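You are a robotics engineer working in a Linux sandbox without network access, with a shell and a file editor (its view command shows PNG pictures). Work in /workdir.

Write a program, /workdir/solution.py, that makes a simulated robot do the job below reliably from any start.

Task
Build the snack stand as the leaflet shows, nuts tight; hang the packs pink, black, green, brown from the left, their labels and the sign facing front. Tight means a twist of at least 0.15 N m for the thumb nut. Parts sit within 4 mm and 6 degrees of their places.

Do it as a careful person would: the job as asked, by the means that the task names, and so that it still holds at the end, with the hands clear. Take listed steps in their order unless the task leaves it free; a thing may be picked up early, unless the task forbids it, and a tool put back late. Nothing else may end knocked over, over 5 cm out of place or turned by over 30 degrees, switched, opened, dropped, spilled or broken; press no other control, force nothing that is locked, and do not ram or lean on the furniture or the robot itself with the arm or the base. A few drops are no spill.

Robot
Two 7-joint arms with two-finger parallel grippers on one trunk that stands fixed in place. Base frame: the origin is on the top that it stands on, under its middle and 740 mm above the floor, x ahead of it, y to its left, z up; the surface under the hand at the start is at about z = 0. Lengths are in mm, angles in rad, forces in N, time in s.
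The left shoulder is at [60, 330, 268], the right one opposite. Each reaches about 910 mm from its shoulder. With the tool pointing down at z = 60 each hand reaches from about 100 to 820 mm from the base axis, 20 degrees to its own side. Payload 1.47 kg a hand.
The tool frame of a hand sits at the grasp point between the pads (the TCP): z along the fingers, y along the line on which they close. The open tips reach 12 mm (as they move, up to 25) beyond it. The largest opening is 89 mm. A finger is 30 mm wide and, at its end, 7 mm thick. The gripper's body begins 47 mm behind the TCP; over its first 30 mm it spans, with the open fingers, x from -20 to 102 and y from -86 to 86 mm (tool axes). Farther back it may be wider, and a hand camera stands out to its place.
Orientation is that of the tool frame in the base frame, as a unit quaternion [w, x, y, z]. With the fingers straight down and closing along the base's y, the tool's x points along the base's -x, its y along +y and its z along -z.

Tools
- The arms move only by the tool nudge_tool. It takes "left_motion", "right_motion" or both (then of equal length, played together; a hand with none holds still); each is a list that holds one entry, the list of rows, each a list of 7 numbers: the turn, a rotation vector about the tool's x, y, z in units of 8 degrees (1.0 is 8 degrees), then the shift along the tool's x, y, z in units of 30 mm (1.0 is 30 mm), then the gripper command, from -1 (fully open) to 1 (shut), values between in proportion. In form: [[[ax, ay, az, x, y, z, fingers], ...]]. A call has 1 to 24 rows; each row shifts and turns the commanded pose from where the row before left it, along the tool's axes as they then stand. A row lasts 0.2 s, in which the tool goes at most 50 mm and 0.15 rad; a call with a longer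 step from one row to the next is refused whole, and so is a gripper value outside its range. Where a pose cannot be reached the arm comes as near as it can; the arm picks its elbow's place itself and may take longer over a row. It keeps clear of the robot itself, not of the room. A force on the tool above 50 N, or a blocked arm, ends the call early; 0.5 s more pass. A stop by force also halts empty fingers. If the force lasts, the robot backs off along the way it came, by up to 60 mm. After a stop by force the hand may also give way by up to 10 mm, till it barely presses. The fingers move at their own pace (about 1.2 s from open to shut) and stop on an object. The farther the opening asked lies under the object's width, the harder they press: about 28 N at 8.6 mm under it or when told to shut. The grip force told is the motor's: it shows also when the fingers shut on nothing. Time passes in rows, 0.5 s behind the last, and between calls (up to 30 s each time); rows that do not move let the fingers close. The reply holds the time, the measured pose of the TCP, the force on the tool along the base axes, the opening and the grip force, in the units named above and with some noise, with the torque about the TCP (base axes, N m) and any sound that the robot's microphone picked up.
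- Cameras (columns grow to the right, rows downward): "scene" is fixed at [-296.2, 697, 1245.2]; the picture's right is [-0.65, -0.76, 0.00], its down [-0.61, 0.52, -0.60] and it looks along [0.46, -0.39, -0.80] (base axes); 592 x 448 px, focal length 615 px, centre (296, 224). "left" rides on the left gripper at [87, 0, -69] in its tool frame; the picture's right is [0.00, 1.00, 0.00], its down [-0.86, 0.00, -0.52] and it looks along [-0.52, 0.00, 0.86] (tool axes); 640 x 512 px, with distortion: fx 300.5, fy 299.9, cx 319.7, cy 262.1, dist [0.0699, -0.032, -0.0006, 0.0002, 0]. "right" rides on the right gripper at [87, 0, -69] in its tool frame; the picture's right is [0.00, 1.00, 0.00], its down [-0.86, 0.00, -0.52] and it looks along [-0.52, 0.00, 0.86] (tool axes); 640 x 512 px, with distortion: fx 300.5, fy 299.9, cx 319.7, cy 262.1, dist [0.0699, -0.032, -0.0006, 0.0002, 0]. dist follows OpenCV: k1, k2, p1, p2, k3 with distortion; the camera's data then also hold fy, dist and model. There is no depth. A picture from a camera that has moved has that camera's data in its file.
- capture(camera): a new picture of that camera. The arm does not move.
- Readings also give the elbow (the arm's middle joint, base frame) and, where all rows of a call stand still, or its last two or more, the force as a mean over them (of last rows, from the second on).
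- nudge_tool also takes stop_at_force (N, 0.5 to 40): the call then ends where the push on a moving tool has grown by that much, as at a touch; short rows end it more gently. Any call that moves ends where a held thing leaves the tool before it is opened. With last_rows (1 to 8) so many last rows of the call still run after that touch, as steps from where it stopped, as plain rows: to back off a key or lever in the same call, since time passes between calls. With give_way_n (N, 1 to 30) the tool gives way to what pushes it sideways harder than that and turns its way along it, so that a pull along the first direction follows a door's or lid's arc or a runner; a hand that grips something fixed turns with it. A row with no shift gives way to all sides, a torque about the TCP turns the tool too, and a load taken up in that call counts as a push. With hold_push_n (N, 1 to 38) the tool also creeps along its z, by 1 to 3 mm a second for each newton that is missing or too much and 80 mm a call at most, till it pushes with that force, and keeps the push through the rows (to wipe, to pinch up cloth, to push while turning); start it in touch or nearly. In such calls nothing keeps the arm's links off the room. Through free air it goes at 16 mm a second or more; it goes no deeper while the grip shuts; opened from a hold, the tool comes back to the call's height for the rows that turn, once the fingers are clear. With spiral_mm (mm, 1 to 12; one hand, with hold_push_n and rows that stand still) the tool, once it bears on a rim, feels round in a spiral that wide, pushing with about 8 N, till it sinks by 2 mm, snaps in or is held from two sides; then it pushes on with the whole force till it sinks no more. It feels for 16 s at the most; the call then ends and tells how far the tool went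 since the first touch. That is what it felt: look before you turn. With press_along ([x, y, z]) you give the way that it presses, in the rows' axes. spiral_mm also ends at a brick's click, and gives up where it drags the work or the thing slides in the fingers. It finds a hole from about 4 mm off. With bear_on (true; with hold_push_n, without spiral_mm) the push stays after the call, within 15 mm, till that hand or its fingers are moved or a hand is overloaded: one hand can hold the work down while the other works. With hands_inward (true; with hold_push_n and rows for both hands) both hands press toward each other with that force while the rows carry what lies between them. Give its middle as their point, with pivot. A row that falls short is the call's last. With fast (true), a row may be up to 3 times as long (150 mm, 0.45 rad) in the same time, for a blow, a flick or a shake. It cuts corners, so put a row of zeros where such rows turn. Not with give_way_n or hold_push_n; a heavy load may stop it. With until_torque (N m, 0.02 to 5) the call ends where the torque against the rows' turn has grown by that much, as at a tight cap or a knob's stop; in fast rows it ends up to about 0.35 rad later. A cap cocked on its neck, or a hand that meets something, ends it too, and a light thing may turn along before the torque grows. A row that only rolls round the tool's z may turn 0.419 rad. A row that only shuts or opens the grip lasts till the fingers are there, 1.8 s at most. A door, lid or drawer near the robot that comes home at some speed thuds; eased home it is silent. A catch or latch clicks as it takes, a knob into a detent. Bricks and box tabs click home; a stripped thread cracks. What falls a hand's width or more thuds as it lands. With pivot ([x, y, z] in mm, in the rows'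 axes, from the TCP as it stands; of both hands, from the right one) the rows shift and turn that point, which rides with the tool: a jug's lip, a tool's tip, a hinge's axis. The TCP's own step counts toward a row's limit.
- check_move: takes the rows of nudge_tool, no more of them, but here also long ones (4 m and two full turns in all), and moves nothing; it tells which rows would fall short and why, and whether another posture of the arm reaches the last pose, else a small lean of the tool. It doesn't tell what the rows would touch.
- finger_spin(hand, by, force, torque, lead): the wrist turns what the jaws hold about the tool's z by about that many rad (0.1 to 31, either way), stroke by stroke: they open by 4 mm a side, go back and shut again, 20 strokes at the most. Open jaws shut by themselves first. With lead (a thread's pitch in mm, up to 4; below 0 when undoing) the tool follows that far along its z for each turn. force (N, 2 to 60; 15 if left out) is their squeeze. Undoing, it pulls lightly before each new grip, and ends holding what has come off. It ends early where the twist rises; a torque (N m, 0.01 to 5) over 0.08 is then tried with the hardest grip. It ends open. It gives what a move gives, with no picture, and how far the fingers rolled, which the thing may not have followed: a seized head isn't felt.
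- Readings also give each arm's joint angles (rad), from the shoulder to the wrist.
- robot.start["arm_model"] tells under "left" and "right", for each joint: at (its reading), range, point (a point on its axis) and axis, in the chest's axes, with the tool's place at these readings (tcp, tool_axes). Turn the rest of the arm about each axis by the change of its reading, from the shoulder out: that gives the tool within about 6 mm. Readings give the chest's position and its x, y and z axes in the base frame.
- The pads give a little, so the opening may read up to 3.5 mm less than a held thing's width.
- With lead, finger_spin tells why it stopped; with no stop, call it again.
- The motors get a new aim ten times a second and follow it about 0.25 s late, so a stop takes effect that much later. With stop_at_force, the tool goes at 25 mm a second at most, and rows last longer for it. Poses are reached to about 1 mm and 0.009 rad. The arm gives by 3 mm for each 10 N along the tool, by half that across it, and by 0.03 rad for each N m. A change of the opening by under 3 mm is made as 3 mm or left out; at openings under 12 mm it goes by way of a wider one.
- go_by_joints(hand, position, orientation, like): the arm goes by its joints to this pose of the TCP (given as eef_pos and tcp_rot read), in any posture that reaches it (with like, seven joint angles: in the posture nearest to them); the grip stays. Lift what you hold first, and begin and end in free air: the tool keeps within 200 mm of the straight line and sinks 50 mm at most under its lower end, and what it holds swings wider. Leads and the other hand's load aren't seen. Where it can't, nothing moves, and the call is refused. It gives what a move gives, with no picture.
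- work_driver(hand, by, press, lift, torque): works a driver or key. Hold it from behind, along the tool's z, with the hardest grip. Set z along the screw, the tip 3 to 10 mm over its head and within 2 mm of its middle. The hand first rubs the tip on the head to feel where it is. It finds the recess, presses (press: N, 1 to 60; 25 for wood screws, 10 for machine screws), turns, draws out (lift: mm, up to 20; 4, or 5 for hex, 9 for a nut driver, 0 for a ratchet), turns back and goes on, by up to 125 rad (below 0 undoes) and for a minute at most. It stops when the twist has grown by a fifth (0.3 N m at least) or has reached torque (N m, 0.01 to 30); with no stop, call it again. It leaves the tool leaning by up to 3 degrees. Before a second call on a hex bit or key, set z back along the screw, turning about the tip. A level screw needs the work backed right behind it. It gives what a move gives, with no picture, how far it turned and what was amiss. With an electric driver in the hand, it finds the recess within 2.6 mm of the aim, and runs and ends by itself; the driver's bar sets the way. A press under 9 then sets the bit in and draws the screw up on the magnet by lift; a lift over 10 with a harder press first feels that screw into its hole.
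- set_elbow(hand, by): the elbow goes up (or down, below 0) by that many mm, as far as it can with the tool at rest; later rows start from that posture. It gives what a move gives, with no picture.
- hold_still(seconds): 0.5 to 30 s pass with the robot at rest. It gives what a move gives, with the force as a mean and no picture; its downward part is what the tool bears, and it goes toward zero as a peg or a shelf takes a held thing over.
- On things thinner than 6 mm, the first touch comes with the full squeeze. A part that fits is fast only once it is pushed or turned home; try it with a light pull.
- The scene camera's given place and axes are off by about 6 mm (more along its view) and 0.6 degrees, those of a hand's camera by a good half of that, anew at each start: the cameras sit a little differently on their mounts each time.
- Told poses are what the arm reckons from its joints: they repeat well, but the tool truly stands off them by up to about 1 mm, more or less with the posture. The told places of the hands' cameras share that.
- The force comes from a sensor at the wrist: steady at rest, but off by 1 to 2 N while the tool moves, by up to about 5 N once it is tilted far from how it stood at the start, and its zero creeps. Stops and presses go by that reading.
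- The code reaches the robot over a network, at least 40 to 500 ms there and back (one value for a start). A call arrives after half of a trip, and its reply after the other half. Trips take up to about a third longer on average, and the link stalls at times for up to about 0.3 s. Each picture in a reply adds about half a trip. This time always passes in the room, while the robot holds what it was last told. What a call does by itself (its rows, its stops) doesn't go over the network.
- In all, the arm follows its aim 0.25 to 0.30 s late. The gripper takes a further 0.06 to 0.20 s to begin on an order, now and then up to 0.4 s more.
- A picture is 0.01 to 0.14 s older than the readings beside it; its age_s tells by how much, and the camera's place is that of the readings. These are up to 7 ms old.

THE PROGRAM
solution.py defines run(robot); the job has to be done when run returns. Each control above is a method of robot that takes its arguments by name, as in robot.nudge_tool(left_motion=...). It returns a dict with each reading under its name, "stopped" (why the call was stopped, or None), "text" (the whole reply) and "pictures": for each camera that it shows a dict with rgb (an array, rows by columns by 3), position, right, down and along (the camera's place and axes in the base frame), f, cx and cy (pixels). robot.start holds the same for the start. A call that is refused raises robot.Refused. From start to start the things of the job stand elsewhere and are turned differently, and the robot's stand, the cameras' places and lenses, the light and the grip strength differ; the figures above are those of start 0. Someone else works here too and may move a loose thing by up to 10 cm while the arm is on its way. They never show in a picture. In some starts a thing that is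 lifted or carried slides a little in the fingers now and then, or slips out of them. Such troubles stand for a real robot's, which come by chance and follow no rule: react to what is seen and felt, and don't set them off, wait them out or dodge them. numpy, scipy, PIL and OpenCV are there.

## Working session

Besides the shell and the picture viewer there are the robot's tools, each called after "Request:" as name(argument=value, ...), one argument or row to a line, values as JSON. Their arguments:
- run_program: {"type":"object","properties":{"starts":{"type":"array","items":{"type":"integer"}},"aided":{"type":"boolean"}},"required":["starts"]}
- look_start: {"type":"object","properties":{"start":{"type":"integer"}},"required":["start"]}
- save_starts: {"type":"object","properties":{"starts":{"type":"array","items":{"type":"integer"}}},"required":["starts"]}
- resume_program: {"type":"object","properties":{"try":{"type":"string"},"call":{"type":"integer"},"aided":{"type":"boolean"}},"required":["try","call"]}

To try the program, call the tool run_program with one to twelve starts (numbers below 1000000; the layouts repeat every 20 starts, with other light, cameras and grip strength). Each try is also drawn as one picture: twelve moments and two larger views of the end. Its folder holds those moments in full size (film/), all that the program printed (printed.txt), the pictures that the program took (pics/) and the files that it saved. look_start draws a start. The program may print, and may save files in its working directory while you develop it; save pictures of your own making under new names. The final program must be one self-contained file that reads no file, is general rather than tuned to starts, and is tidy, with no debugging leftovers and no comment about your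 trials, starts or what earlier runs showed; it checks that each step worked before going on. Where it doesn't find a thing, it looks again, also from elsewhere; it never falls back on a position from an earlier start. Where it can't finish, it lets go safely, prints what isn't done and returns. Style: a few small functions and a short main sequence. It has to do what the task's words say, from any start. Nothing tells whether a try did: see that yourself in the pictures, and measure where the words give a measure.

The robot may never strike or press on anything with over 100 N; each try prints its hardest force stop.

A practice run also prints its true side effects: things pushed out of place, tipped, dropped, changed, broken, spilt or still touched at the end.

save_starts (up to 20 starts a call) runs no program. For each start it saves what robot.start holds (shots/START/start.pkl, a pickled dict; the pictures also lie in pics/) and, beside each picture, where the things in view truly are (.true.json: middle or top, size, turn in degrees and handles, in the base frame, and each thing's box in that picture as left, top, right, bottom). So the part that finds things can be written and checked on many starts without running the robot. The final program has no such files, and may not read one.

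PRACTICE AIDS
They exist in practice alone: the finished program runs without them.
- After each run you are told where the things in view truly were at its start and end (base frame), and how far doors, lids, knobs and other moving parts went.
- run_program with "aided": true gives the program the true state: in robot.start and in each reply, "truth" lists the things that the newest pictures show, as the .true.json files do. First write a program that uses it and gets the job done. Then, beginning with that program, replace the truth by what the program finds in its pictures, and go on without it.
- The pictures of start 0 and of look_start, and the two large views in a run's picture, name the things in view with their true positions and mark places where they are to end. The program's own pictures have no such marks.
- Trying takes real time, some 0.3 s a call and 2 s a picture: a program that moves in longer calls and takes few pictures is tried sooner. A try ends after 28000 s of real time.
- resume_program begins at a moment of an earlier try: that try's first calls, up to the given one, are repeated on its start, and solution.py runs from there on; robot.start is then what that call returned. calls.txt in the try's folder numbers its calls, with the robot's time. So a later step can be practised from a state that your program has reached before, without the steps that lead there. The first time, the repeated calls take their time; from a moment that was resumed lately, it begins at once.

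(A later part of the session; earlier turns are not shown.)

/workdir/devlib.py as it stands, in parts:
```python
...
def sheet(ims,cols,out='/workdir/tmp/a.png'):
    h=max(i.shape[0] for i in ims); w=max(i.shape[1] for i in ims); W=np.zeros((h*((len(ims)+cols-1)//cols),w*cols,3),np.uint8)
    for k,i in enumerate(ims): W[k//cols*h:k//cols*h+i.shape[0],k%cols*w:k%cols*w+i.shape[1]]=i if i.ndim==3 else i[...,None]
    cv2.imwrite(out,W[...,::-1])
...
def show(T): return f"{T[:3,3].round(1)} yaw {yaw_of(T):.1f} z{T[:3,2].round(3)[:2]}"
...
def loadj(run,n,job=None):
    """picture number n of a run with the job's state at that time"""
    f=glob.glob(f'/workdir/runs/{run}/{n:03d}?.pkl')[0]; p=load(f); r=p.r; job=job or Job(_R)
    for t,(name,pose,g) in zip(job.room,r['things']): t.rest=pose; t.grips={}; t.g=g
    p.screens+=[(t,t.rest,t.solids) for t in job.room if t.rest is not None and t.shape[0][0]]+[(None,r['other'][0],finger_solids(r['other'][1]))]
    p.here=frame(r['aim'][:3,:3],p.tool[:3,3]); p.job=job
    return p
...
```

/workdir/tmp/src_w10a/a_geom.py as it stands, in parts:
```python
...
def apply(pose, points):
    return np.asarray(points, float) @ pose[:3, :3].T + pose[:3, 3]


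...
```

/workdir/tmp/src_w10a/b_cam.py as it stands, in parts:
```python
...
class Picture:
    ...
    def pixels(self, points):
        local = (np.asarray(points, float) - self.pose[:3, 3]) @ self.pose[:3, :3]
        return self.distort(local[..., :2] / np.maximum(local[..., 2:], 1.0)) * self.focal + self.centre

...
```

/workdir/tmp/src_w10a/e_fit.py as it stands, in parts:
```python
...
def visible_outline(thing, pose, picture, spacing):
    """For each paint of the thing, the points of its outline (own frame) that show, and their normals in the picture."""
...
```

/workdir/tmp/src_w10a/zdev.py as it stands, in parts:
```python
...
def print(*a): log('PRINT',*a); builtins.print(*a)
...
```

```bash
cd /workdir && W=230 ./lg 034_start194 "== s15" 110
```

```text
== s15 after call 484 t1232.8 cpu177
-- step 15 set_sign
 #485 l go_by t1234.5 p[172.6 106.5 421.7] y-30.3 z[0.544 -0.315] w14.0/0 F[-0.7 -0.2 0.] [1.6 -1.1 0. 2.5 -0.6 1.5 -2.1] 
 #486 l go_by t1238.9 p[160.4 329.7 600.2] y-120.0 z[-0.002 -0.001] w14.0/0 F[-0.8 -0.2 -0.1] [-0. -0.6 0. 1.3 0. 2.5 1.] 
 #487 r go_by t1241.7 p[159.4 -329.8 600.3] y119.7 z[0.006 0.006] w14.0/0 F[-0.3 -0.1 -0.1] [-0. -0.7 0. 1.3 0. 2.4 1.] 
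 #488 l nudge1 t1242.7 p[160.3 329.7 600.1] y-120.1 z[-0.002 -0.001] w14.0/0 F[-0.8 -0.2 -0.1] M[0.03 -0.12 0.01] 
 #489 l go_by t1245.3 p[311.8 277. 578.8] y-160.9 z[0.006 0.003] w14.0/0 F[-1.1 0.3 0.2] [0.2 -0.4 0. 1.3 0. 2.2 0.5] 
 #490 l go_by t1247.2 p[298.8 250. 559.8] y-164.4 z[0.004 0.001] w14.0/0 F[-0.9 -0.1 -0.2] [0.2 -0.4 0.1 1.4 0. 2.1 0.5] 
 #491 l go_by t1248.6 p[366.6 140.9 449.5] y156.1 z[0.004 -0.011] w14.0/0 F[-1. -0.2 0.6] [0.5 -0.3 0. 1.7 0. 1.7 0.1] 
 #492 l go_by t1250.4 p[464.1 -47.8 283.1] y100.2 z[0.024 0.001] w14.0/0 F[-0.8 -0.2 0.7] [0.7 0.2 0. 1.6 -0. 1.3 -0.6] 
 #493 l go_by t1252.2 p[427.8 -126.1 267.3] y88.2 z[0.025 -0.] w14.0/0 F[-1. -0.2 0.2] [0.9 0.4 0. 1.5 -0. 1.3 -0.7] 
 #494 l go_by t1254.3 p[427.5 -126.4 147.] y88.2 z[0.025 -0.] w14.0/0 F[-1.1 -0.1 0.2] [0.9 0.4 0. 1.7 -0.1 1. -0.7] 
 #495 picture 495l
 * sign check [432.9 -32.9 5.] y-2.0 z[-0.037 0.001] 0.89 [0.116 -0.715 0.026 0.019 -0.648 -0.093]
 #496 l nudge5 t1256.5 p[426.5 -127.1 126.7] y88.2 z[0.037 -0.003] w14.0/0 F[-1.1 -0.4 0.5] M[0.06 -0.17 0.01] saf6 
 #497 l nudge9 t1259.2 p[426.4 -127.5 101.7] y88.2 z[0.037 -0.003] w14.0/0 F[-1.1 -0.1 0.3] M[0.04 -0.15 0.01] saf6 
 #498 l nudge1 t1260.8 p[426.4 -127.4 101.7] y88.1 z[0.037 -0.003] w3.5/25 F[-0.9 -0.3 0.3] M[0.05 -0.16 -0.02] 
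 #499 l nudge9 t1263.5 p[425.9 -128. 134.9] y88.2 z[0.037 -0.003] w3.5/26 F[-0.9 -0.2 -0.5] M[0.01 -0.12 0.02] 
 #500 l nudge9 t1266.0 p[425.9 -127.2 312.7] y88.2 z[0.037 -0.003] w3.5/26 F[-0.8 -0.3 -0.3] M[0.02 -0.12 0.01] 
 #501 l go_by t1267.8 p[426.3 -127.6 373.5] y88.2 z[0.037 -0.003] w3.5/25 F[-0.8 -0.5 -0.2] [0.8 0.4 0.1 1.1 -0.1 1.6 -0.7] 
 #502 l go_by t1269.7 p[375.6 -99.9 390.6] y137.4 z[0.019 -0.018] w3.5/25 F[-0.6 -0.4 -0.1] [0.8 0.2 0.1 1.3 -0. 1.6 0.2] 
 #503 l go_by t1271.2 p[380. -96.8 409.8] y164.2 z[0.008 -0.015] w3.5/25 F[-0.8 0. -0.1] [0.7 0.3 0.3 1.2 -0.1 1.7 0.7] 
 #504 l go_by t1272.8 p[366.1 -80.7 436.9] y-163.9 z[0.011 -0.007] w3.5/26 F[-0.9 -0.3 0.1] [0.8 0.2 0.2 1.2 -0. 1.7 1.2] 
 #505 l go_by t1275.2 p[250.1 -34. 391.6] y-93.0 z[0.003 -0.003] w3.5/25 F[-0.6 -0.2 -0.1] [0.8 -0.2 0.3 1.8 0.1 1.6 2.6] 
 #506 l go_by t1276.4 p[198.2 4. 407.1] y-86.9 z[0.004 0.002] w3.5/25 F[-0.8 -0.2 -0.3] [0.8 -0.4 0.2 1.9 0.1 1.6 2.7] 
 #507 l go_by t1277.6 p[198.6 3.8 347.1] y-86.9 z[0.004 0.002] w3.5/25 F[-0.7 -0.5 0.] [0.8 -0.4 0.3 2.1 0.1 1.5 2.7] 
 #508 picture 508l
 * sign in hand [202.2 -90.1 250.2] y-176.8 z[0.018 -0.007] 0.62 [0.28 0.142 -0.384 1.406 0.427 -0.089]
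 * sign slid? [201.5 -91.5 237.5] y-176.9 z[0.035 -0.021] 0.81 [-2.51 0.971 10.99 2.311 1.283 0.013]
 #509 l nudge1 t1279.9 p[196.6 7. 358.] y-86.9 z[0.046 -0.019] w3.5/26 F[-0.8 -0.1 -0.6] M[0.05 -0.12 0.01] 
 #510 r nudge1 t1280.8 p[159.8 -329.8 599.9] y120.0 z[0.002 0.003] w14.0/0 F[-0.5 -0.1 0.1] M[0.02 -0.05 -0.02] 
 #511 r go_by t1283.3 p[208.6 -185.7 391.5] y93.3 z[0.003 0.] w14.0/0 F[-0.4 -0.1 -0.2] [0.7 -0.9 0. 2.3 0. 1.8 2.2] 
 #512 picture 512r
 * sign check [205.8 -87. 250.1] y-176.9 z[-0.06 -0.001] 0.71 [-2.105 -3.845 0.084 0.166 3.067 0.014]
 #513 r nudge5 t1285.5 p[205.4 -181.9 371.9] y92.9 z[0.058 -0.003] w14.0/0 F[-0.3 0.1 0.2] M[-0.01 -0.02 -0.01] saf6 
 #514 r nudge9 t1288.0 p[204.6 -182. 346.4] y92.9 z[0.058 -0.003] w14.0/0 F[-0.6 -0.1 0.2] M[0.02 -0.05 -0.01] saf6 
 #515 r nudge1 t1289.6 p[204.8 -182.1 346.5] y92.7 z[0.055 -0.003] w3.5/25 F[0.8 0.1 0.2] M[0.01 0.02 -0.09] 
 #516 l nudge1 t1290.5 p[196.1 6.8 357.6] y-87.3 z[0.049 -0.019] w3.5/25 F[-2.1 -0.1 -0.4] M[0.02 -0.15 -0.17] 
 #516 r nudge1 t1290.5 p[204.7 -182. 346.5] y92.7 z[0.055 -0.003] w3.5/25 F[0.9 0.1 0.2] M[0.03 0.02 -0.09] 
 #517 l nudge3 t1291.9 p[166. 6.9 327.3] y-87.0 z[0.05 -0.02] w3.5/25 F[-2.5 -0.5 -0.5] M[0.12 -0.1 -0.19] 
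 #517 r nudge3 t1291.9 p[175.1 -181.9 316.3] y92.8 z[0.058 -0.003] w3.5/26 F[1.4 0. 0.3] M[-0.02 -0.01 -0.19] 
 #518 picture 518l
 * sign in hand [173.8 -90.5 220.4] y-177.4 z[-0.019 0.006] 0.72 [0.805 -0.099 0.09 -0.659 -0.407 0.459]
 * rail check [228. -86.8 178.3] y-176.8 z[0.006 0.] 0.7 [-1.462 -1.157 -0.105 0.006 -0.752 0.062]
 #519 picture 519r
 * sign in hand [175.4 -87.4 219.8] y-177.1 z[-0.063 0.035] 0.87 [-3.068 0.775 -3.493 0.054 2.042 0.195]
 * rail check [226.9 -87.2 178.] y-176.8 z[0.014 0.] 0.7 [1.113 0.288 -0.284 -0.021 -0.412 0.021]
 * rims [198.832 72.817 208.229] [213.633 -252.235 208.229] 325.39
 #520 l nudge2 t1294.2 p[200.4 8.9 325.4] y-87.0 z[0.032 -0.039] w3.5/25 F[-3.1 1.1 0.6] M[-0.01 -0.16 -0.23] 
 #520 r nudge2 t1294.2 p[209.4 -180.3 317.8] y92.9 z[0.043 -0.022] w3.5/25 F[1.6 -1.2 0.] M[-0.1 -0.03 -0.22] 
 #521 l nudge17 t1296.7 p[200.3 8.9 319.3] y-87.2 z[0.033 -0.037] w3.5/25 F[-2.3 0.1 -0.4] M[0.06 -0.18 -0.18] saf3.5 stopped in row 9 (right hand): F
 #521 r nudge17 t1296.7 p[208.9 -180.2 311.2] y92.8 z[0.04 -0.019] w3.5/25 F[1. -0.2 0.5] M[0.05 0.02 -0.06] saf3.5 stopped in row 9 (right hand): F
 * enter 8.7
 #522 l nudge1 t1297.7 p[200.7 9.1 322.2] y-87.3 z[0.033 -0.037] w3.5/25 F[-2.7 0.2 -0.2] M[0. -0.18 -0.22] 
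 #522 r nudge1 t1297.7 p[209.3 -180.1 314.4] y92.7 z[0.041 -0.02] w3.5/26 F[1.3 -0.1 0.] M[0.01 0.02 -0.09] 
 #523 l nudge1 t1298.6 p[200.8 9.2 322.] y-87.2 z[0.033 -0.037] w3.5/26 F[-2.7 0. -0.1] M[-0.02 -0.2 -0.2] 
 #523 r nudge1 t1298.6 p[209.5 -180. 314.1] y92.7 z[0.039 -0.02] w3.5/26 F[1.2 0.1 0.] M[0.04 0.03 -0.08] 
 #524 l nudge14 t1302.2 p[201.2 8.5 310.4] y-87.1 z[0.033 -0.037] w3.5/25 F[-2.1 0.7 -0.1] M[0.06 -0.2 -0.14] saf3.5 stopped in row 14 (right hand): F
 #524 r nudge14 t1302.2 p[210.4 -180.6 302.5] y92.8 z[0.039 -0.02] w3.5/25 F[0.6 -1.1 0.] M[0.04 0.01 -0.02] saf3.5 stopped in row 14 (right hand): F
 * enter -0.2
 #525 l nudge1 t1303.2 p[201.1 7.8 310.3] y-87.3 z[0.032 -0.039] w3.5/26 F[-2.8 1.3 0.2] M[0.03 -0.18 -0.21] 
 #525 r nudge1 t1303.2 p[209.8 -181.3 302.3] y92.7 z[0.039 -0.02] w3.5/25 F[1.3 -1.7 0.1] M[0.05 0. -0.09] 
 #526 l nudge11 t1305.0 p[201.4 7.8 306.8] y-87.2 z[0.033 -0.037] w3.5/25 F[-2.2 0.3 0.3] M[0.1 -0.15 -0.17] saf3.5 stopped in row 6 (right hand): F
 #526 r nudge11 t1305.0 p[210. -181.3 298.8] y92.7 z[0.04 -0.019] w3.5/26 F[1. -0.7 0.4] M[0.08 0.02 -0.06] saf3.5 stopped in row 6 (right hand): F
 * enter 5.19
 #527 l nudge1 t1306.0 p[201.5 7.9 309.4] y-87.4 z[0.032 -0.039] w3.5/25 F[-2.7 2.9 -0.2] M[0.04 -0.16 -0.23] 
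 #527 r nudge1 t1306.0 p[209.9 -181.4 301.4] y92.7 z[0.04 -0.022] w3.5/25 F[1.4 -3.4 -0.1] M[0.09 0.01 -0.08] 
 #528 l nudge1 t1306.9 p[201.4 7.4 310.2] y-87.2 z[0.031 -0.037] w3.5/26 F[-2.3 0.7 -0.7] M[0.09 -0.17 -0.19] 
 #528 r nudge1 t1306.9 p[210.2 -181.4 302.1] y92.7 z[0.04 -0.022] w3.5/25 F[0.9 -1.2 0.4] M[0.11 0.01 -0.06] 
 #529 l nudge11 t1309.1 p[201.5 8. 306.9] y-87.2 z[0.033 -0.035] w3.5/25 F[-2. 0. 0.4] M[0.19 -0.17 -0.16] saf3.5 stopped in row 7 (left hand): F
 #529 r nudge11 t1309.1 p[210.3 -181.1 298.2] y92.7 z[0.039 -0.017] w3.5/25 F[0.1 -0.2 0.3] M[0.04 -0.06 0.] saf3.5 stopped in row 7 (left hand): F
 * enter 5.29
 #530 l nudge1 t1310.0 p[202. 8.4 309.2] y-87.2 z[0.033 -0.037] w3.5/25 F[-2.9 1.3 -1.] M[0.07 -0.14 -0.19] 
 #530 r nudge1 t1310.0 p[210.8 -180.7 301.2] y92.9 z[0.04 -0.019] w3.5/25 F[1.8 -1.6 0.7] M[0.21 0.03 -0.21] 
 #531 l nudge1 t1311.0 p[201.7 8.8 310.] y-87.3 z[0.031 -0.035] w3.5/26 F[-2.4 2.1 -0.8] M[0.09 -0.11 -0.22] 
 #531 r nudge1 t1311.0 p[210.1 -180.4 301.5] y92.7 z[0.04 -0.019] w3.5/25 F[1.2 -2. 0.3] M[0.08 -0.02 -0.08] 
 #532 l nudge11 t1313.2 p[201.7 8.8 306.5] y-87.4 z[0.033 -0.032] w3.5/25 F[-1.5 0.3 0.] M[0.04 -0.13 -0.1] saf3.5 stopped in row 7 (left hand): F
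 #532 r nudge11 t1313.2 p[210.5 -180.3 297.1] y92.6 z[0.039 -0.015] w3.5/26 F[0.2 -0.3 -0.1] M[0.05 -0.02 -0.02] saf3.5 stopped in row 7 (left hand): F
 * enter 4.91
 #533 l nudge1 t1314.1 p[201.7 8.4 308.7] y-87.2 z[0.032 -0.036] w3.5/25 F[-2. 1.7 -1.8] M[0.22 -0.16 -0.19] 
 #533 r nudge1 t1314.1 p[210.5 -180.7 300.1] y92.7 z[0.04 -0.019] w3.5/26 F[0.7 -2. 1.6] M[0.16 0.02 -0.03] 
 #534 l nudge1 t1315.1 p[202. 6.8 310.2] y-87.3 z[0.032 -0.036] w3.5/25 F[-2.6 1.5 -1.7] M[0.22 -0.17 -0.24] 
 #534 r nudge1 t1315.1 p[210.3 -182.2 301.6] y92.6 z[0.04 -0.019] w3.5/25 F[1.3 -1.8 1.7] M[0.15 0.03 -0.07] 
 #535 l nudge11 t1317.3 p[202.2 6.5 306.7] y-87.2 z[0.032 -0.033] w3.5/25 F[-1.9 -0.2 -0.1] M[0.35 -0.15 -0.18] saf3.5 stopped in row 7 (left hand): F
 #535 r nudge11 t1317.3 p[210.9 -182.8 297.6] y92.7 z[0.04 -0.016] w3.5/26 F[0.4 0. 0.9] M[-0.04 -0.01 0.] saf3.5 stopped in row 7 (left hand): F
 * enter 5.07
 #536 l nudge1 t1318.2 p[201.6 6.7 309.1] y-87.2 z[0.032 -0.039] w3.5/25 F[-2.9 0.1 -1.2] M[0.16 -0.16 -0.18] 
 #536 r nudge1 t1318.2 p[210. -182.4 301.] y92.8 z[0.042 -0.02] w3.5/25 F[1.7 0. 1.] M[0.06 0.03 -0.21] 
 #537 l nudge1 t1319.2 p[202. 7.6 309.5] y-87.3 z[0.029 -0.036] w3.5/25 F[-2.6 0.1 -1.1] M[0.22 -0.14 -0.24] 
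 #537 r nudge1 t1319.2 p[210.2 -181.7 301.] y92.7 z[0.04 -0.019] w3.5/25 F[1.3 0. 1.] M[0.03 0. -0.1] 
 #538 l nudge11 t1321.3 p[201.7 7.3 306.6] y-87.1 z[0.032 -0.033] w3.5/25 F[-2.4 0.2 0.3] M[0.33 -0.16 -0.16] saf3.5 stopped in row 7 (left hand): F
 #538 r nudge11 t1321.3 p[210.7 -181.8 297.5] y92.8 z[0.04 -0.016] w3.5/25 F[0.9 -0.3 1.4] M[0.2 0.04 -0.06] saf3.5 stopped in row 7 (left hand): F
 * enter 4.99
 #539 l nudge1 t1322.3 p[201.6 7.4 308.5] y-87.3 z[0.029 -0.039] w3.5/26 F[-2.7 2.5 -0.8] M[0.12 -0.15 -0.23] 
 #539 r nudge1 t1322.3 p[210. -181.8 299.8] y92.6 z[0.037 -0.019] w3.5/25 F[1.3 -2.9 0.7] M[0.12 -0.02 -0.1] 
 #540 l nudge1 t1323.3 p[202.3 8.2 309.8] y-87.3 z[0.031 -0.037] w3.5/26 F[-2.6 1.7 -1.3] M[0.19 -0.15 -0.22] 
 #540 r nudge1 t1323.3 p[210.7 -180.7 301.1] y92.7 z[0.037 -0.019] w3.5/25 F[1. -2. 1.] M[0.1 -0.04 -0.09] 
 #541 l nudge11 t1325.5 p[202.2 8.5 306.7] y-87.1 z[0.032 -0.036] w3.5/25 F[-1.8 -0.1 0.9] M[0.32 -0.18 -0.13] saf3.5 stopped in row 7 (left hand): F
 #541 r nudge11 t1325.5 p[211.4 -180.5 297.5] y92.8 z[0.039 -0.017] w3.5/26 F[0.4 0.4 0.8] M[0.11 0.07 0.01] saf3.5 stopped in row 7 (left hand): F
 * enter 5.11
 #542 l nudge1 t1326.4 p[202.2 8.4 308.4] y-87.2 z[0.031 -0.037] w3.5/25 F[-2.2 2.1 -1.2] M[0.23 -0.19 -0.19] 
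 #542 r nudge1 t1326.4 p[211. -180.7 299.7] y92.7 z[0.04 -0.019] w3.5/25 F[0.7 -2.5 0.8] M[0.07 0.03 -0.02] 
 #543 l nudge1 t1327.3 p[202.6 6.7 309.6] y-87.3 z[0.031 -0.037] w3.5/25 F[-2.8 2.3 -0.9] M[0.16 -0.18 -0.24] 
 #543 r nudge1 t1327.3 p[210.9 -182.5 301.] y92.6 z[0.04 -0.019] w3.5/25 F[1.6 -2.4 0.5] M[0.05 0.05 -0.08] 
 #544 l nudge11 t1329.6 p[202.7 6.8 306.6] y-87.2 z[0.032 -0.036] w3.5/26 F[-2.6 1.3 0.3] M[0.29 -0.23 -0.15] saf3.5 stopped in row 7 (left hand): F
 #544 r nudge11 t1329.6 p[211.6 -182.4 297.5] y92.8 z[0.041 -0.015] w3.5/25 F[1.1 -2.1 1.7] M[0.15 0.11 -0.04] saf3.5 stopped in row 7 (left hand): F
 * enter 4.97
 #545 l nudge1 t1330.5 p[202.6 6. 308.6] y-87.3 z[0.032 -0.036] w3.5/25 F[-2.7 3.2 -1.6] M[0.16 -0.17 -0.24] 
 #545 r nudge1 t1330.5 p[211.1 -183.1 299.5] y92.7 z[0.043 -0.016] w3.5/25 F[1.6 -3.1 1.1] M[0.1 0.07 -0.09] 
 #546 l nudge1 t1331.5 p[202.3 7.8 309.8] y-87.3 z[0.032 -0.036] w3.5/25 F[-3.1 1.9 -1.6] M[0.21 -0.13 -0.28] 
```

```bash
cd /workdir && cat > tmp/t1.py <<'E'
from devlib import *
ims=[]
for n in (495,508,512,518,519):
    p=loadj('034_start194',n); j=p.job
    print(n,[(t['name'],t['centre'],t.get('yaw'),t.get('tilt')) for t in p.r['truth'] if 'sign' in t['name'] or 'rail' in t['name']], show(j.sign.rest))
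    im=p.rgb.copy()
    for paint,pts,nn in visible_outline(j.sign,j.sign.rest,p,4):
        for u,v in p.pixels(apply(j.sign.rest,pts)): cv2.circle(im,(int(u),int(v)),1,(0,255,255),-1)
    ims.append(im[::-1,::-1])
sheet(ims[1:],2)
E
./py tmp/t1.py
```

```text
495 [('notched rail', [222.0, -88.0, 193.0], 93.0, 1), ('stand sign', [431.0, -33.0, 50.0], -92.0, 2), ('rail rest', [396.0, -32.0, 13.0], -92.0, 0)] [432.8 -32.2   5. ] yaw -1.9 z[-0.03  0.  ]
508 [('notched rail', [222.0, -88.0, 193.0], 93.0, 1), ('stand sign', [204.0, -90.0, 295.0], 93.0, 0), ('rail rest', [395.0, -32.0, 13.0], -92.0, 0)] [203.9 -90.9 250. ] yaw -176.9 z[-0.01 -0.  ]
512 [('notched rail', [222.0, -88.0, 193.0], 93.0, 1), ('stand sign', [204.0, -88.0, 308.0], 93.0, 3), ('rail rest', [395.0, -32.0, 13.0], -92.0, 0)] [203.9 -90.9 250. ] yaw -176.9 z[-0.01 -0.  ]
518 [('notched rail', [222.0, -88.0, 193.0], 93.0, 1), ('stand sign', [173.0, -88.0, 278.0], 93.0, 3), ('rail rest', [395.0, -32.0, 13.0], -92.0, 0)] [173.9 -90.9 220. ] yaw -176.9 z[-0.01 -0.  ]
519 [('notched rail', [222.0, -88.0, 193.0], 93.0, 1), ('stand sign', [173.0, -88.0, 278.0], 93.0, 3), ('rail rest', [395.0, -32.0, 13.0], -92.0, 0)] [174.2 -90.8 220.6] yaw -177.4 z[-0.02  0.01]
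```

View /workdir/tmp/a.png

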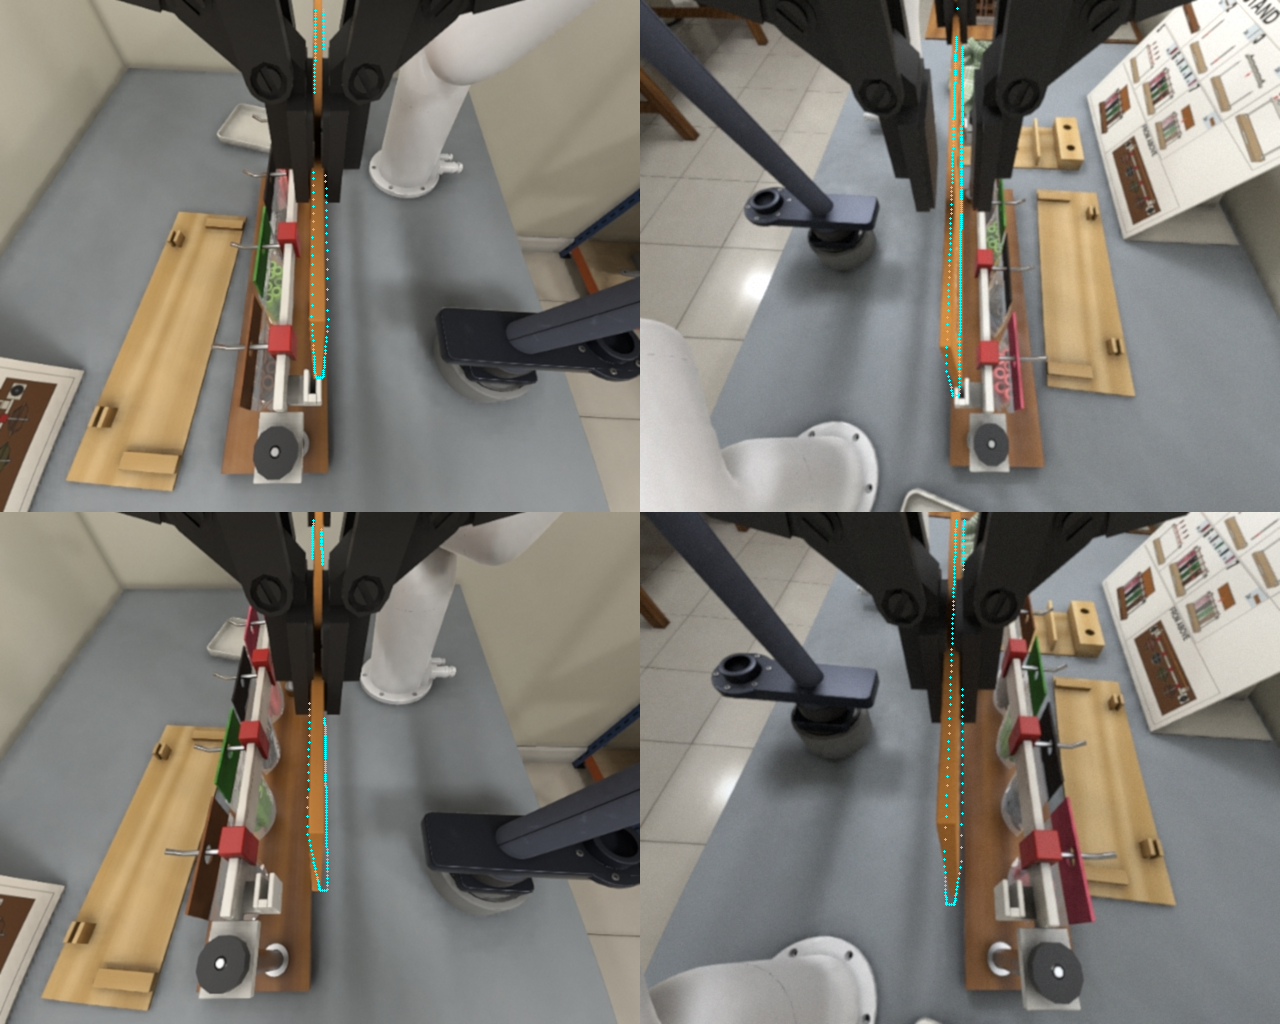

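```bash
cd /workdir && for d in runs/03[234]_start*; do grep -B2 "slid?" $d/log.txt | awk -v d=${d#runs/} '/picture/{p=$3} /in hand/{h=$0} /slid\?/{print d, p, h; print "      ", $0}' ; done | sed -E 's/\[ +/[/g; s/ +/ /g; s/\[[-0-9. ]+\] y[-0-9.]+ z\[[^]]*\]//' | paste - - | awk '{print}' | sed -E 's/([0-9]\.[0-9])[0-9][0-9]/\1/g' | cut -c1-190 > tmp/slid.txt; wc -l tmp/slid.txt; python - <<'E'
import re
for l in open('/workdir/tmp/slid.txt'):
    m=re.findall(r'(\d\.\d+) \[([^]]*)\]',l)
    if len(m)==2 and float(m[1][0])>float(m[0][0])+0.1: print(l.strip())
E
```

```text
207 tmp/slid.txt
032_start147 062l * post in hand  0.62 [-0.5 -0.2 0.1 -0.0 2.0 0.0]	 * post slid?  0.88 [0.2 -0.0 16.35 0.0 -0.0 0.58 ]
032_start149 484r * brown pack in hand  0.6 [0.9 -0.0 1.7 0.1 -1.9 0.3]	 * brown pack slid?  0.85 [-4.3 -0.2 13.9 0.1 -11.5 0.1]
032_start151 321l * hook in hand  0.35 [-0.09 -0.0 0.5 -0.34 0.5 0.6]	 * hook slid?  0.46 [-1.1 0.5 1.2 0.3 2.36 -1.8]
032_start152 334l * hook in hand  0.37 [0.0 0.1 0.0 -0.0 -0.0 -0.4]	 * hook slid?  0.5 [-2.4 0.7 1.89 0.7 3.3 -2.2]
032_start154 096l * rail in hand  0.47 [1.9 0.2 0.0 -1.5 0.4 0.7]	 * rail slid?  0.63 [10.5 0.2 14.7 -2.8 -7.0 0.7]
032_start154 107r * rail in hand  0.2 [0.7 0.2 -1.6 -0.4 -5.7 0.5]	 * rail slid?  0.39 [8.7 -0.9 -20.0 -2.0 6.5 0.0]
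033_start160 305l * hook in hand  0.33 [0.0 0.0 -0.7 0.0 -0.2 -0.6]	 * hook slid?  0.46 [-3.3 0.6 -3.0 1.0 8.0 -1.4]
033_start161 203l * thumb nut in hand  0.13 [0.4 -0.1 0.6 0.4 0.7 -0.05 ]	 * thumb nut slid?  0.77 [-3.3 -0.0 -6.3 0.0 1.5 0.1]
033_start161 430l * hook in hand  0.56 [1.3 0.31 2.7 0.3 -1.6 -1.9]	 * hook slid?  0.67 [0.2 0.0 3.9 0.2 -0.3 -0.2]
033_start161 483l * black pack in hand  0.51 [-1.51 0.0 1.8 -0.8 3.47 0.1]	 * black pack slid?  0.75 [-0.9 0.2 2.8 -5.5 5.2 -0.76 ]
033_start168 272l * hook in hand  0.51 [-0.0 0.1 0.1 0.0 0.1 -0.0]	 * hook slid?  0.72 [2.2 0.1 1.6 0.36 -0.6 0.2]
033_start171 398l * hook in hand  0.44 [0.9 -0.1 0.3 -0.4 -0.3 0.8]	 * hook slid?  0.56 [-3.4 -0.1 4.6 -0.8 0.9 -3.7]
033_start171 448l * black pack in hand  0.65 [-1.6 -0.0 2.1 0.4 0.6 0.2]	 * black pack slid?  0.81 [-2.73 0.1 1.2 3.0 0.5 1.9]
033_start173 293l * hook in hand  0.52 [0.0 0.2 -0.5 0.2 -0.7 -0.06 ]	 * hook slid?  0.68 [0.9 -0.1 -1.87 -0.3 3.6 0.5]
033_start173 390l * hook in hand  0.28 [0.2 0.0 0.4 0.2 1.5 -0.1]	 * hook slid?  0.59 [-0.3 0.0 5.1 1.1 4.8 0.7]
033_start174 373l * hook in hand  0.51 [-0.2 0.0 -1.7 0.4 0.3 1.2]	 * hook slid?  0.64 [-1.3 0.0 4.1 0.5 4.4 1.2]
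033_start174 405l * hook in hand  0.46 [-0.01 0.0 0.0 0.2 0.6 0.0]	 * hook slid?  0.65 [-0.6 0.3 5.2 0.5 4.5 -0.5]
033_start177 051l * post in hand  0.66 [-0.3 -0.0 0.9 0.11 2.0 0.0]	 * post slid?  0.84 [0.7 -0.02 14.9 0.1 0.0 0.1]
033_start177 464l * brown pack in hand  0.6 [1.3 -0.28 4.4 0.5 -5.74 -0.9]	 * brown pack slid?  0.81 [2.3 0.49 8.0 -3.46 -4.0 -0.4]
034_start183 373l * hook in hand  0.22 [-0.2 -0.0 -0.3 -0.39 -0.3 0.4]	 * hook slid?  0.39 [-1.4 0.1 -0.7 -0.0 9.7 0.5]
034_start183 433l * pink pack in hand  0.13 [-0.3 0.01 -0.1 0.0 -0.0 -0.1]	 * pink pack slid?  0.79 [-2.3 -0.3 7.68 3.0 3.2 1.3]
034_start183 464l * black pack in hand  0.46 [-1.7 -0.0 2.1 -0.5 3.3 0.4]	 * black pack slid?  0.72 [-1.5 -0.2 3.5 2.2 0.6 1.9]
034_start184 426l * hook in hand  0.3 [0.1 0.0 0.5 -0.0 0.3 -0.2]	 * hook slid?  0.49 [1.1 -0.0 -0.0 -0.4 5.7 -0.3]
034_start184 448l * hook in hand  0.5 [1.3 0.3 1.2 0.1 -0.7 -1.5]	 * hook slid?  0.62 [0.6 -0.0 2.0 -0.3 0.3 -0.0]
034_start184 515l * hook in hand  0.51 [0.4 -0.0 0.6 -0.1 1.4 -0.0]	 * hook slid?  0.63 [0.0 0.3 0.9 -0.1 3.4 -1.4]
034_start184 557l * hook in hand  0.36 [0.1 0.0 -0.4 -0.0 -0.1 -0.5]	 * hook slid?  0.51 [-0.2 0.0 -0.6 -0.1 3.0 -1.3]
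034_start185 362l * hook in hand  0.15 [0.0 -0.0 -0.0 -0.4 4.8 -0.6]	 * hook slid?  0.32 [2.8 -0.2 1.5 -0.7 -3.3 -0.8]
034_start185 434l * hook in hand  0.53 [0.53 -0.0 0.8 -0.2 0.0 -0.0]	 * hook slid?  0.7 [-0.2 -0.6 1.6 -1.2 4.0 0.8]
034_start194 350l * hook in hand  0.25 [-0.46 0.0 -0.2 -0.3 -1.2 -0.0]	 * hook slid?  0.4 [-1.35 -0.1 0.1 -0.9 6.15 0.1]
034_start194 508l * sign in hand  0.62 [0.28 0.1 -0.3 1.4 0.4 -0.0]	 * sign slid?  0.81 [-2.51 0.9 10.99 2.3 1.2 0.0]
034_start195 363l * hook in hand  0.28 [-0.8 0.0 -0.7 -0.2 -1.2 0.1]	 * hook slid?  0.39 [-0.05 -0.2 -2.8 -0.1 8.3 1.0]
034_start195 433l * black pack in hand  0.44 [0.5 -0.0 0.3 0.2 -0.0 0.1]	 * black pack slid?  0.56 [-1.8 -0.3 4.4 1.5 2.4 -0.7]
034_start198 382l * black pack in hand  0.58 [-0.9 0.0 0.0 -1.11 1.5 -0.0]	 * black pack slid?  0.86 [-0.8 0.0 1.4 3.5 -1.2 2.0]
```

```bash
cd /workdir && W=215 ./lg 032_start154 "-- step 2" 75; grep -h -A1 "sign in hand\|rail in hand" runs/03[234]_start*/log.txt | grep "in hand" | sed -E 's/\[ +/[/g; s/ +/ /g; s/\[[-0-9. ]+\] y[-0-9.]+ z\[[^]]*\]//' | sed -E 's/([0-9]\.[0-9])[0-9][0-9]/\1/g' | awk '{printf "%s ", $2" "$5}' | fold -w 200
```

```text
-- step 2 set_rail
 #70 l nudge1 t182.8 p[215.5 103.2 233.6] y-0.0 z[-0.004 -0.004] w14.0/0 F[0.2 -0.3 0.1] M[0.04 0.02 0.] 
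 #71 l go_by t185.8 p[365.5 -125.8 159.5] y88.2 z[-0.004 -0.001] w14.0/0 F[-0.2 -0.1 0.1] [1. 0.3 0. 1.8 -0. 1. -0.6] 
 #72 l go_by t187.1 p[365.5 -125.7 100.1] y88.1 z[-0.004 -0.001] w14.0/0 F[-0.1 -0.1 0.5] [1. 0.4 -0. 1.9 0. 0.8 -0.6] 
 #73 picture 073l
 * rail check [368.1 -31.5 14.] y-1.8 z[-0.005 0.] 0.85 [-0.394 -0.855 0.048 0.005 -0.26 0.036]
 #74 l nudge4 t189.5 p[365.6 -126.5 80.1] y88.1 z[0.003 0.003] w14.0/0 F[-0.1 -0.2 0.5] M[0.03 -0.02 0.01] saf6 
 #75 l nudge9 t192.2 p[365.2 -126.3 54.8] y88.1 z[0.003 0.003] w14.0/0 F[0.3 0.1 0.] M[-0.02 0.04 0.01] saf6 
 #76 l nudge1 t193.9 p[365.5 -125.9 54.5] y88.1 z[0.003 0.003] w6.0/28 F[0. 0. 0.5] M[0.04 0.03 0.05] 
 #77 l nudge8 t196.5 p[365.8 -127.1 87.5] y88.1 z[0.003 -0.] w6.0/27 F[-0.1 -0.3 -0.9] M[-0.07 -0.01 0.] 
 #78 l nudge9 t199.3 p[365.2 -126.8 256.2] y88.1 z[0.001 0.001] w6.0/27 F[-0.1 -0.3 -0.6] M[-0.06 -0.01 0.01] 
 #79 l go_by t201.9 p[365. -126.7 315.6] y88.1 z[0.001 0.001] w6.0/27 F[0.1 -0.2 -1.1] [1. 0.2 0. 1.5 -0. 1.4 -0.6] 
 #80 l go_by t204.5 p[359.3 -23.4 341.4] y170.8 z[0.06 0.027] w6.0/27 F[-0.1 -0.3 -0.6] [0.9 -0.1 -0. 1.8 -0.1 1.4 0.8] 
 #81 l go_by t205.9 p[411.9 -9.5 386.3] y-168.4 z[0.029 0.013] w6.0/28 F[-0.1 -0.2 -0.9] [0.9 0. -0.1 1.5 -0. 1.6 1.] 
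 #82 l go_by t207.6 p[321.6 -63.5 335.] y-158.4 z[0.015 0.009] w6.0/27 F[0.3 -0.4 -0.5] [1. -0. 0. 1.8 -0. 1.4 1.4] 
 #83 l go_by t209.1 p[307.7 -15. 356.2] y-138.1 z[0.017 0.011] w9.2/28 F[0.3 3.8 -0.7] [0.9 -0.2 0. 1.9 -0. 1.5 1.7] 
 #84 l go_by t210.8 p[256.6 29.6 323.2] y-108.4 z[0.001 0.006] w18.0/28 F[8.1 16. 0.9] M[0.21 -0.1 -1.02] [1.1 -0.4 -0.1 2.2 -0. 1.4 2.3] the right upper arm leant on something, up to 18 N
 #85 l go_by t212.4 p[226.6 17.6 341.7] y-88.5 z[0.004 0.03] w30.4/28 F[13.7 30.4 2.3] M[0.72 -0.19 -1.61] [1.1 -0.4 0. 2.1 -0. 1.5 2.7] the right upper arm leant on something, up to 33 N | hardest press of base, tr
 #86 l go_by t213.7 p[220.7 11.8 281.2] y-89.0 z[-0.004 0.007] w29.6/28 F[3.4 15.7 -1.3] M[-0.08 -0.08 -1.47] [1. -0.4 0. 2.3 0. 1.3 2.7] the right upper arm leant on something, up to 33 N | hardest press of base, t
 #87 picture 087l
 * rail in hand [225.8 -83.8 241.5] y-175.8 z[0.035 0.019] 0.17 [-0.106 -0.423 0.091 2.083 -0.948 -0.827]
 * rail slid? [223.4 -65.1 206.1] y-176.8 z[0.03 -0.221] 0.17 [6.469 -0.526 13.834 1.001 12.872 0.283]
 #88 l nudge1 t217.5 p[220.4 10.9 280.6] y-89.8 z[0.031 0.023] w28.8/28 F[2.7 12.8 -1.6] M[0.08 -0.13 -1.37] the right upper arm leant on something, up to 14 N | hardest press of base, trunk or arm so far: 33 N
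 #89 r nudge1 t219.6 p[160. -330. 599.5] y119.6 z[0. -0.] w14.4/0 F[-0.2 0. 0.3] M[0. -0.02 -0.01] the right upper arm leant on something, up to 11 N | hardest press of base, trunk or arm so far: 33 N
 #90 r go_by t222.1 p[229.6 -183.9 327.7] y93.3 z[-0.004 -0.007] w14.4/0 F[0. -0.2 0.3] [0.6 -0.9 0.1 2.4 0. 1.6 2.2] hardest press of base, trunk or arm so far: 33 N
 #91 picture 091r
 * rail check [223.9 -86.1 242.1] y-177.9 z[-0.002 -0.001] 0.28 [0.533 -2.823 0.085 -0.072 0.109 -1.275]
PRINT rail: the rail is not where it was
 #92 r nudge12 t226.1 p[230.3 -183.8 388.8] y93.3 z[-0.001 -0.004] w14.4/0 F[0. 0. 0.1] M[-0.01 0.02 -0.01] saf10 hardest press of base, trunk or arm so far: 33 N
 #93 l nudge12 t229.4 p[219.4 7. 327.7] y-87.6 z[0.034 0.018] w6.0/27 F[0.3 -0.3 -0.7] M[0.11 0.05 0.01] saf12 hardest press of base, trunk or arm so far: 33 N
 #94 r go_by t231.6 p[159.7 -330.4 599.5] y120.1 z[0.006 0.003] w14.4/0 F[0. 0.2 0.2] [0.4 -0.7 -0.1 1.3 -0.1 2.5 1.3] hardest press of base, trunk or arm so far: 33 N
 #95 l go_by t233.0 p[219.6 5.5 283.5] y-87.6 z[0.034 0.015] w6.0/28 F[0.1 0.4 -0.3] [1.1 -0.4 0.1 2.3 -0. 1.3 2.7] hardest press of base, trunk or arm so far: 33 N
 #96 picture 096l
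 * rail in hand [224.8 -87.2 241.4] y-177.4 z[-0.026 -0.009] 0.47 [1.947 0.252 0.094 -1.535 0.435 0.758]
 * rail slid? [225.3 -83. 239.6] y-177.5 z[-0.053 0.12] 0.63 [10.549 0.296 14.757 -2.824 -7.046 0.745]
 #97 l nudge2 t236.7 p[219.9 -6.8 296.6] y-86.8 z[-0.017 0.139] w6.0/28 F[0. -0.3 -1.3] M[0.1 -0.01 0.] hardest press of base, trunk or arm so far: 33 N
 #98 r nudge1 t237.8 p[160. -329.7 599.9] y120.1 z[0.004 -0.] w14.4/0 F[-0.1 -0.1 0.2] M[0.01 0. 0.] hardest press of base, trunk or arm so far: 33 N
 #99 r go_by t240.3 p[230.1 -183.5 327.7] y93.4 z[-0.001 -0.004] w14.4/0 F[0. -0.3 0.2] [0.6 -0.9 0. 2.4 0. 1.6 2.2] hardest press of base, trunk or arm so far: 33 N
 #100 picture 100r
 * rail check [224.1 -88.9 242.] y-176.8 z[0.014 0.003] 0.49 [0.448 -0.016 0.05 0.109 -0.794 -0.182]
 #101 r nudge4 t242.7 p[230.3 -183.5 308.5] y93.5 z[-0.014 -0.] w14.4/0 F[-0.1 -0.2 0.4] M[0.04 0. 0.] saf6 hardest press of base, trunk or arm so far: 33 N
 #102 r nudge9 t245.4 p[230. -183.5 283.2] y93.5 z[-0.014 -0.] w14.4/0 F[0.1 -0.1 0.1] M[0.02 0.03 0.] saf6 hardest press of base, trunk or arm so far: 33 N
 #103 r nudge1 t247.1 p[229.8 -183.6 283.2] y93.1 z[-0.011 -0.] w6.0/27 F[-0.5 -0.3 0.1] M[0.05 -0.05 0.08] hardest press of base, trunk or arm so far: 33 N
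 #104 l nudge1 t248.2 p[219.9 -6.5 296.6] y-86.8 z[-0.018 0.138] w6.0/28 F[0.5 -0.1 -0.6] M[0.07 0.06 0.01] hardest press of base, trunk or arm so far: 33 N
 #104 r nudge1 t248.2 p[229.9 -183.6 283.2] y93.1 z[-0.011 -0.] w6.0/27 F[-0.6 -0.2 0.2] M[0.03 -0.07 0.09] hardest press of base, trunk or arm so far: 33 N
 #105 l nudge3 t249.7 p[189.9 -6.9 266.6] y-86.8 z[-0.018 0.138] w6.0/28 F[0.8 -0.8 0.1] M[-0.12 -0.01 0.02] hardest press of base, trunk or arm so far: 33 N
 #105 r nudge3 t249.7 p[199.7 -184.2 252.8] y93.1 z[-0.014 0.002] w6.0/27 F[-0.4 0.1 0.2] M[0.16 0.09 0.1] hardest press of base, trunk or arm so far: 33 N
 #106 picture 106l
 * rail in hand [194.7 -89.6 213.9] y-176.6 z[-0.009 0.015] 0.59 [0.656 -0.145 -0.378 -0.46 -0.903 -0.037]
 * rail slid? [193.8 -81.9 211.3] y-176.7 z[0.007 0.015] 0.64 [7.902 0.368 3.163 0.451 -0.808 0.114]
 * post check [216.3 103.2 5.9] y0.0 z[-0.004 -0.003] 0.8 [0.364 0.38 0.005 0.215 0.12 0.]
 #107 picture 107r
 * rail in hand [194.2 -86.5 222.8] y-177.3 z[0.026 -0.096] 0.2 [0.736 0.231 -1.699 -0.434 -5.719 0.514]
 * rail slid? [194.2 -103.5 220.9] y-177.0 z[0.042 0.119] 0.39 [8.723 -0.918 -20.033 -2.003 6.583 0.064]
 * post check [238.7 -277.5 6.1] y0.0 z[-0.003 0.] 0.78 [0.223 -0.484 0.003 0.011 -0.052 0.001]
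 * rims [215.543 102.644 198.992] [238.749 -264.866 198.992] 368.24
 #108 l nudge2 t255.6 p[222.9 -3.9 266.3] y-86.6 z[-0.032 0.132] w6.0/28 F[-0.7 0.5 -0.4] M[-0.14 -0.04 -0.12] hardest press of base, trunk or arm so far: 33 N
 #108 r nudge2 t255.6 p[233.1 -181. 254.] y93.5 z[-0.018 -0.008] w6.0/27 F[0.6 -1.6 0.3] M[0.3 0.03 0.05] hardest press of base, trunk or arm so far: 33 N
 #109 l nudge20 t260.5 p[222.8 -3.9 248.6] y-86.7 z[-0.027 0.138] w6.0/28 F[0.2 -2.3 1.5] M[0.29 0. -0.03] saf3.5 hardest press of base, trunk or arm so far: 33 N
 #109 r nudge20 t260.5 p[233.1 -180.9 234.9] y93.4 z[-0.018 0.001] w6.0/27 F[-0.3 1.7 1.8] M[0.46 0.03 0.09] saf3.5 hardest press of base, trunk or arm so far: 33 N
 * enter 0.04
 #110 l nudge1 t261.6 p[220.9 7.7 248.9] y-86.5 z[-0.028 0.13] w6.0/27 F[0.2 -1.6 -0.6] M[0.04 0. -0.01] hardest press of base, trunk or arm so far: 33 N
 #110 r nudge1 t261.6 p[231.3 -169.6 236.1] y93.5 z[-0.02 -0.003] w6.0/27 F[-0.5 1. 0.8] M[0.29 -0.04 0.05] hardest press of base, trunk or arm so far: 33 N
 #111 l nudge11 t263.4 p[221.6 8. 248.7] y-86.7 z[-0.028 0.133] w6.0/28 F[-0.3 -0.6 -0.8] M[0.08 -0.01 -0.05] saf3.5 stopped in row 5 (left hand): F
 #111 r nudge11 t263.4 p[231.9 -169.3 234.8] y93.5 z[-0.018 -0.002] w6.0/27 F[0. 0.1 1.1] M[0.29 -0.01 0.01] saf3.5 stopped in row 5 (left hand): F
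 * enter 9.42
 #112 l nudge1 t264.5 p[221.2 8.1 250.6] y-86.6 z[-0.028 0.13] w6.0/28 F[-0.2 -0.6 -1.3] M[0.04 -0.01 -0.03] hardest press of base, trunk or arm so far: 33 N
 #112 r nudge1 t264.5 p[231.9 -169.4 237.4] y93.5 z[-0.02 -0.003] w6.0/28 F[0.1 0. 1.] M[0.24 -0.01 0.01] hardest press of base, trunk or arm so far: 33 N
 #113 l nudge1 t265.6 p[221.2 7.7 251.1] y-86.3 z[-0.027 0.132] w6.0/28 F[-0.2 -1.6 -1.3] M[0.04 -0.02 -0.13] hardest press of base, trunk or arm so far: 33 N
 #113 r nudge1 t265.6 p[232.6 -169.5 237.4] y93.6 z[-0.018 -0.002] w6.0/27 F[0.1 1.3 1.] M[0.22 0.02 0.11] hardest press of base, trunk or arm so far: 33 N
 #114 l nudge15 t268.1 p[221.8 7.9 247.6] y-86.2 z[-0.027 0.132] w6.0/27 F[-0.5 -0.4 1.1] M[0.05 0. -0.11] saf3.5 stopped in row 8 (left hand): F
 #114 r nudge15 t268.1 p[232.9 -169.6 232.2] y93.6 z[-0.021 -0.002] w6.0/28 F[0.4 0.2 0.6] M[0.3 0.01 0.03] saf3.5 stopped in row 8 (left hand): F
 * enter 8.32
 #115 l nudge1 t269.2 p[221.6 7.9 249.9] y-86.2 z[-0.028 0.13] w6.0/28 F[-0.7 -0.3 -0.8] M[-0.02 -0.03 -0.11] hardest press of base, trunk or arm so far: 33 N
 #115 r nudge1 t269.2 p[232.5 -169.3 235.4] y93.6 z[-0.023 -0.004] w6.0/27 F[0.2 -0.1 0.3] M[0.18 -0.02 0.04] hardest press of base, trunk or arm so far: 33 N
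rail 0.67 rail 0.76 sign 0.78 sign 0.85 sign 0.78 sign 0.87 sign 0.8 sign 0.88 rail 0.75 rail 0.67 sign 0.87 sign 0.82 sign 0.87 sign 0.8 sign 0.8 sign 0.64 rail 0.66 rail 0.71 rail 0.78 rail 0.71 rai
l 0.7 rail 0.8 rail 0.69 rail 0.75 rail 0.74 rail 0.71 rail 0.77 rail 0.73 sign 0.84 sign 0.79 sign 0.86 sign 0.81 sign 0.84 sign 0.83 rail 0.17 rail 0.47 rail 0.59 rail 0.2 rail 0.76 rail 0.7 sign 0.
87 sign 0.89 rail 0.73 rail 0.73 rail 0.71 sign 0.85 sign 0.85 sign 0.81 sign 0.84 sign 0.83 sign 0.87 rail 0.73 rail 0.71 sign 0.9 sign 0.86 sign 0.9 sign 0.86 sign 0.9 sign 0.79 rail 0.75 rail 0.72 
sign 0.87 sign 0.83 sign 0.77 sign 0.84 sign 0.81 sign 0.8 rail 0.72 rail 0.74 sign 0.85 sign 0.84 rail 0.81 rail 0.7 sign 0.8 sign 0.9 rail 0.57 rail 0.57 rail 0.65 rail 0.66 rail 0.66 rail 0.77 rail
 0.76 sign 0.92 sign 0.9 sign 0.92 sign 0.9 sign 0.93 sign 0.92 rail 0.71 rail 0.7 rail 0.71 rail 0.69 rail 0.61 rail 0.69 rail 0.73 rail 0.67 sign 0.88 sign 0.84 rail 0.7 rail 0.74 rail 0.7 sign 0.85
 sign 0.88 rail 0.72 rail 0.73 sign 0.91 sign 0.9 rail 0.77 rail 0.75 sign 0.89 sign 0.89 rail 0.76 rail 0.65 sign 0.9 sign 0.72 rail 0.75 rail 0.73 sign 0.85 sign 0.81 rail 0.76 rail 0.73 sign 0.93 s
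ign 0.8 rail 0.77 rail 0.67 sign 0.89 sign 0.84 rail 0.77 rail 0.73 rail 0.62 sign 0.62 sign 0.72 sign 0.87 sign 0.71 sign 0.9 sign 0.67 sign 0.91 rail 0.77 rail 0.73 sign 0.82 sign 0.88 rail 0.72 rai
l 0.69 sign 0.82 sign 0.84 rail 0.76 rail 0.7 sign 0.93 sign 0.8 
```

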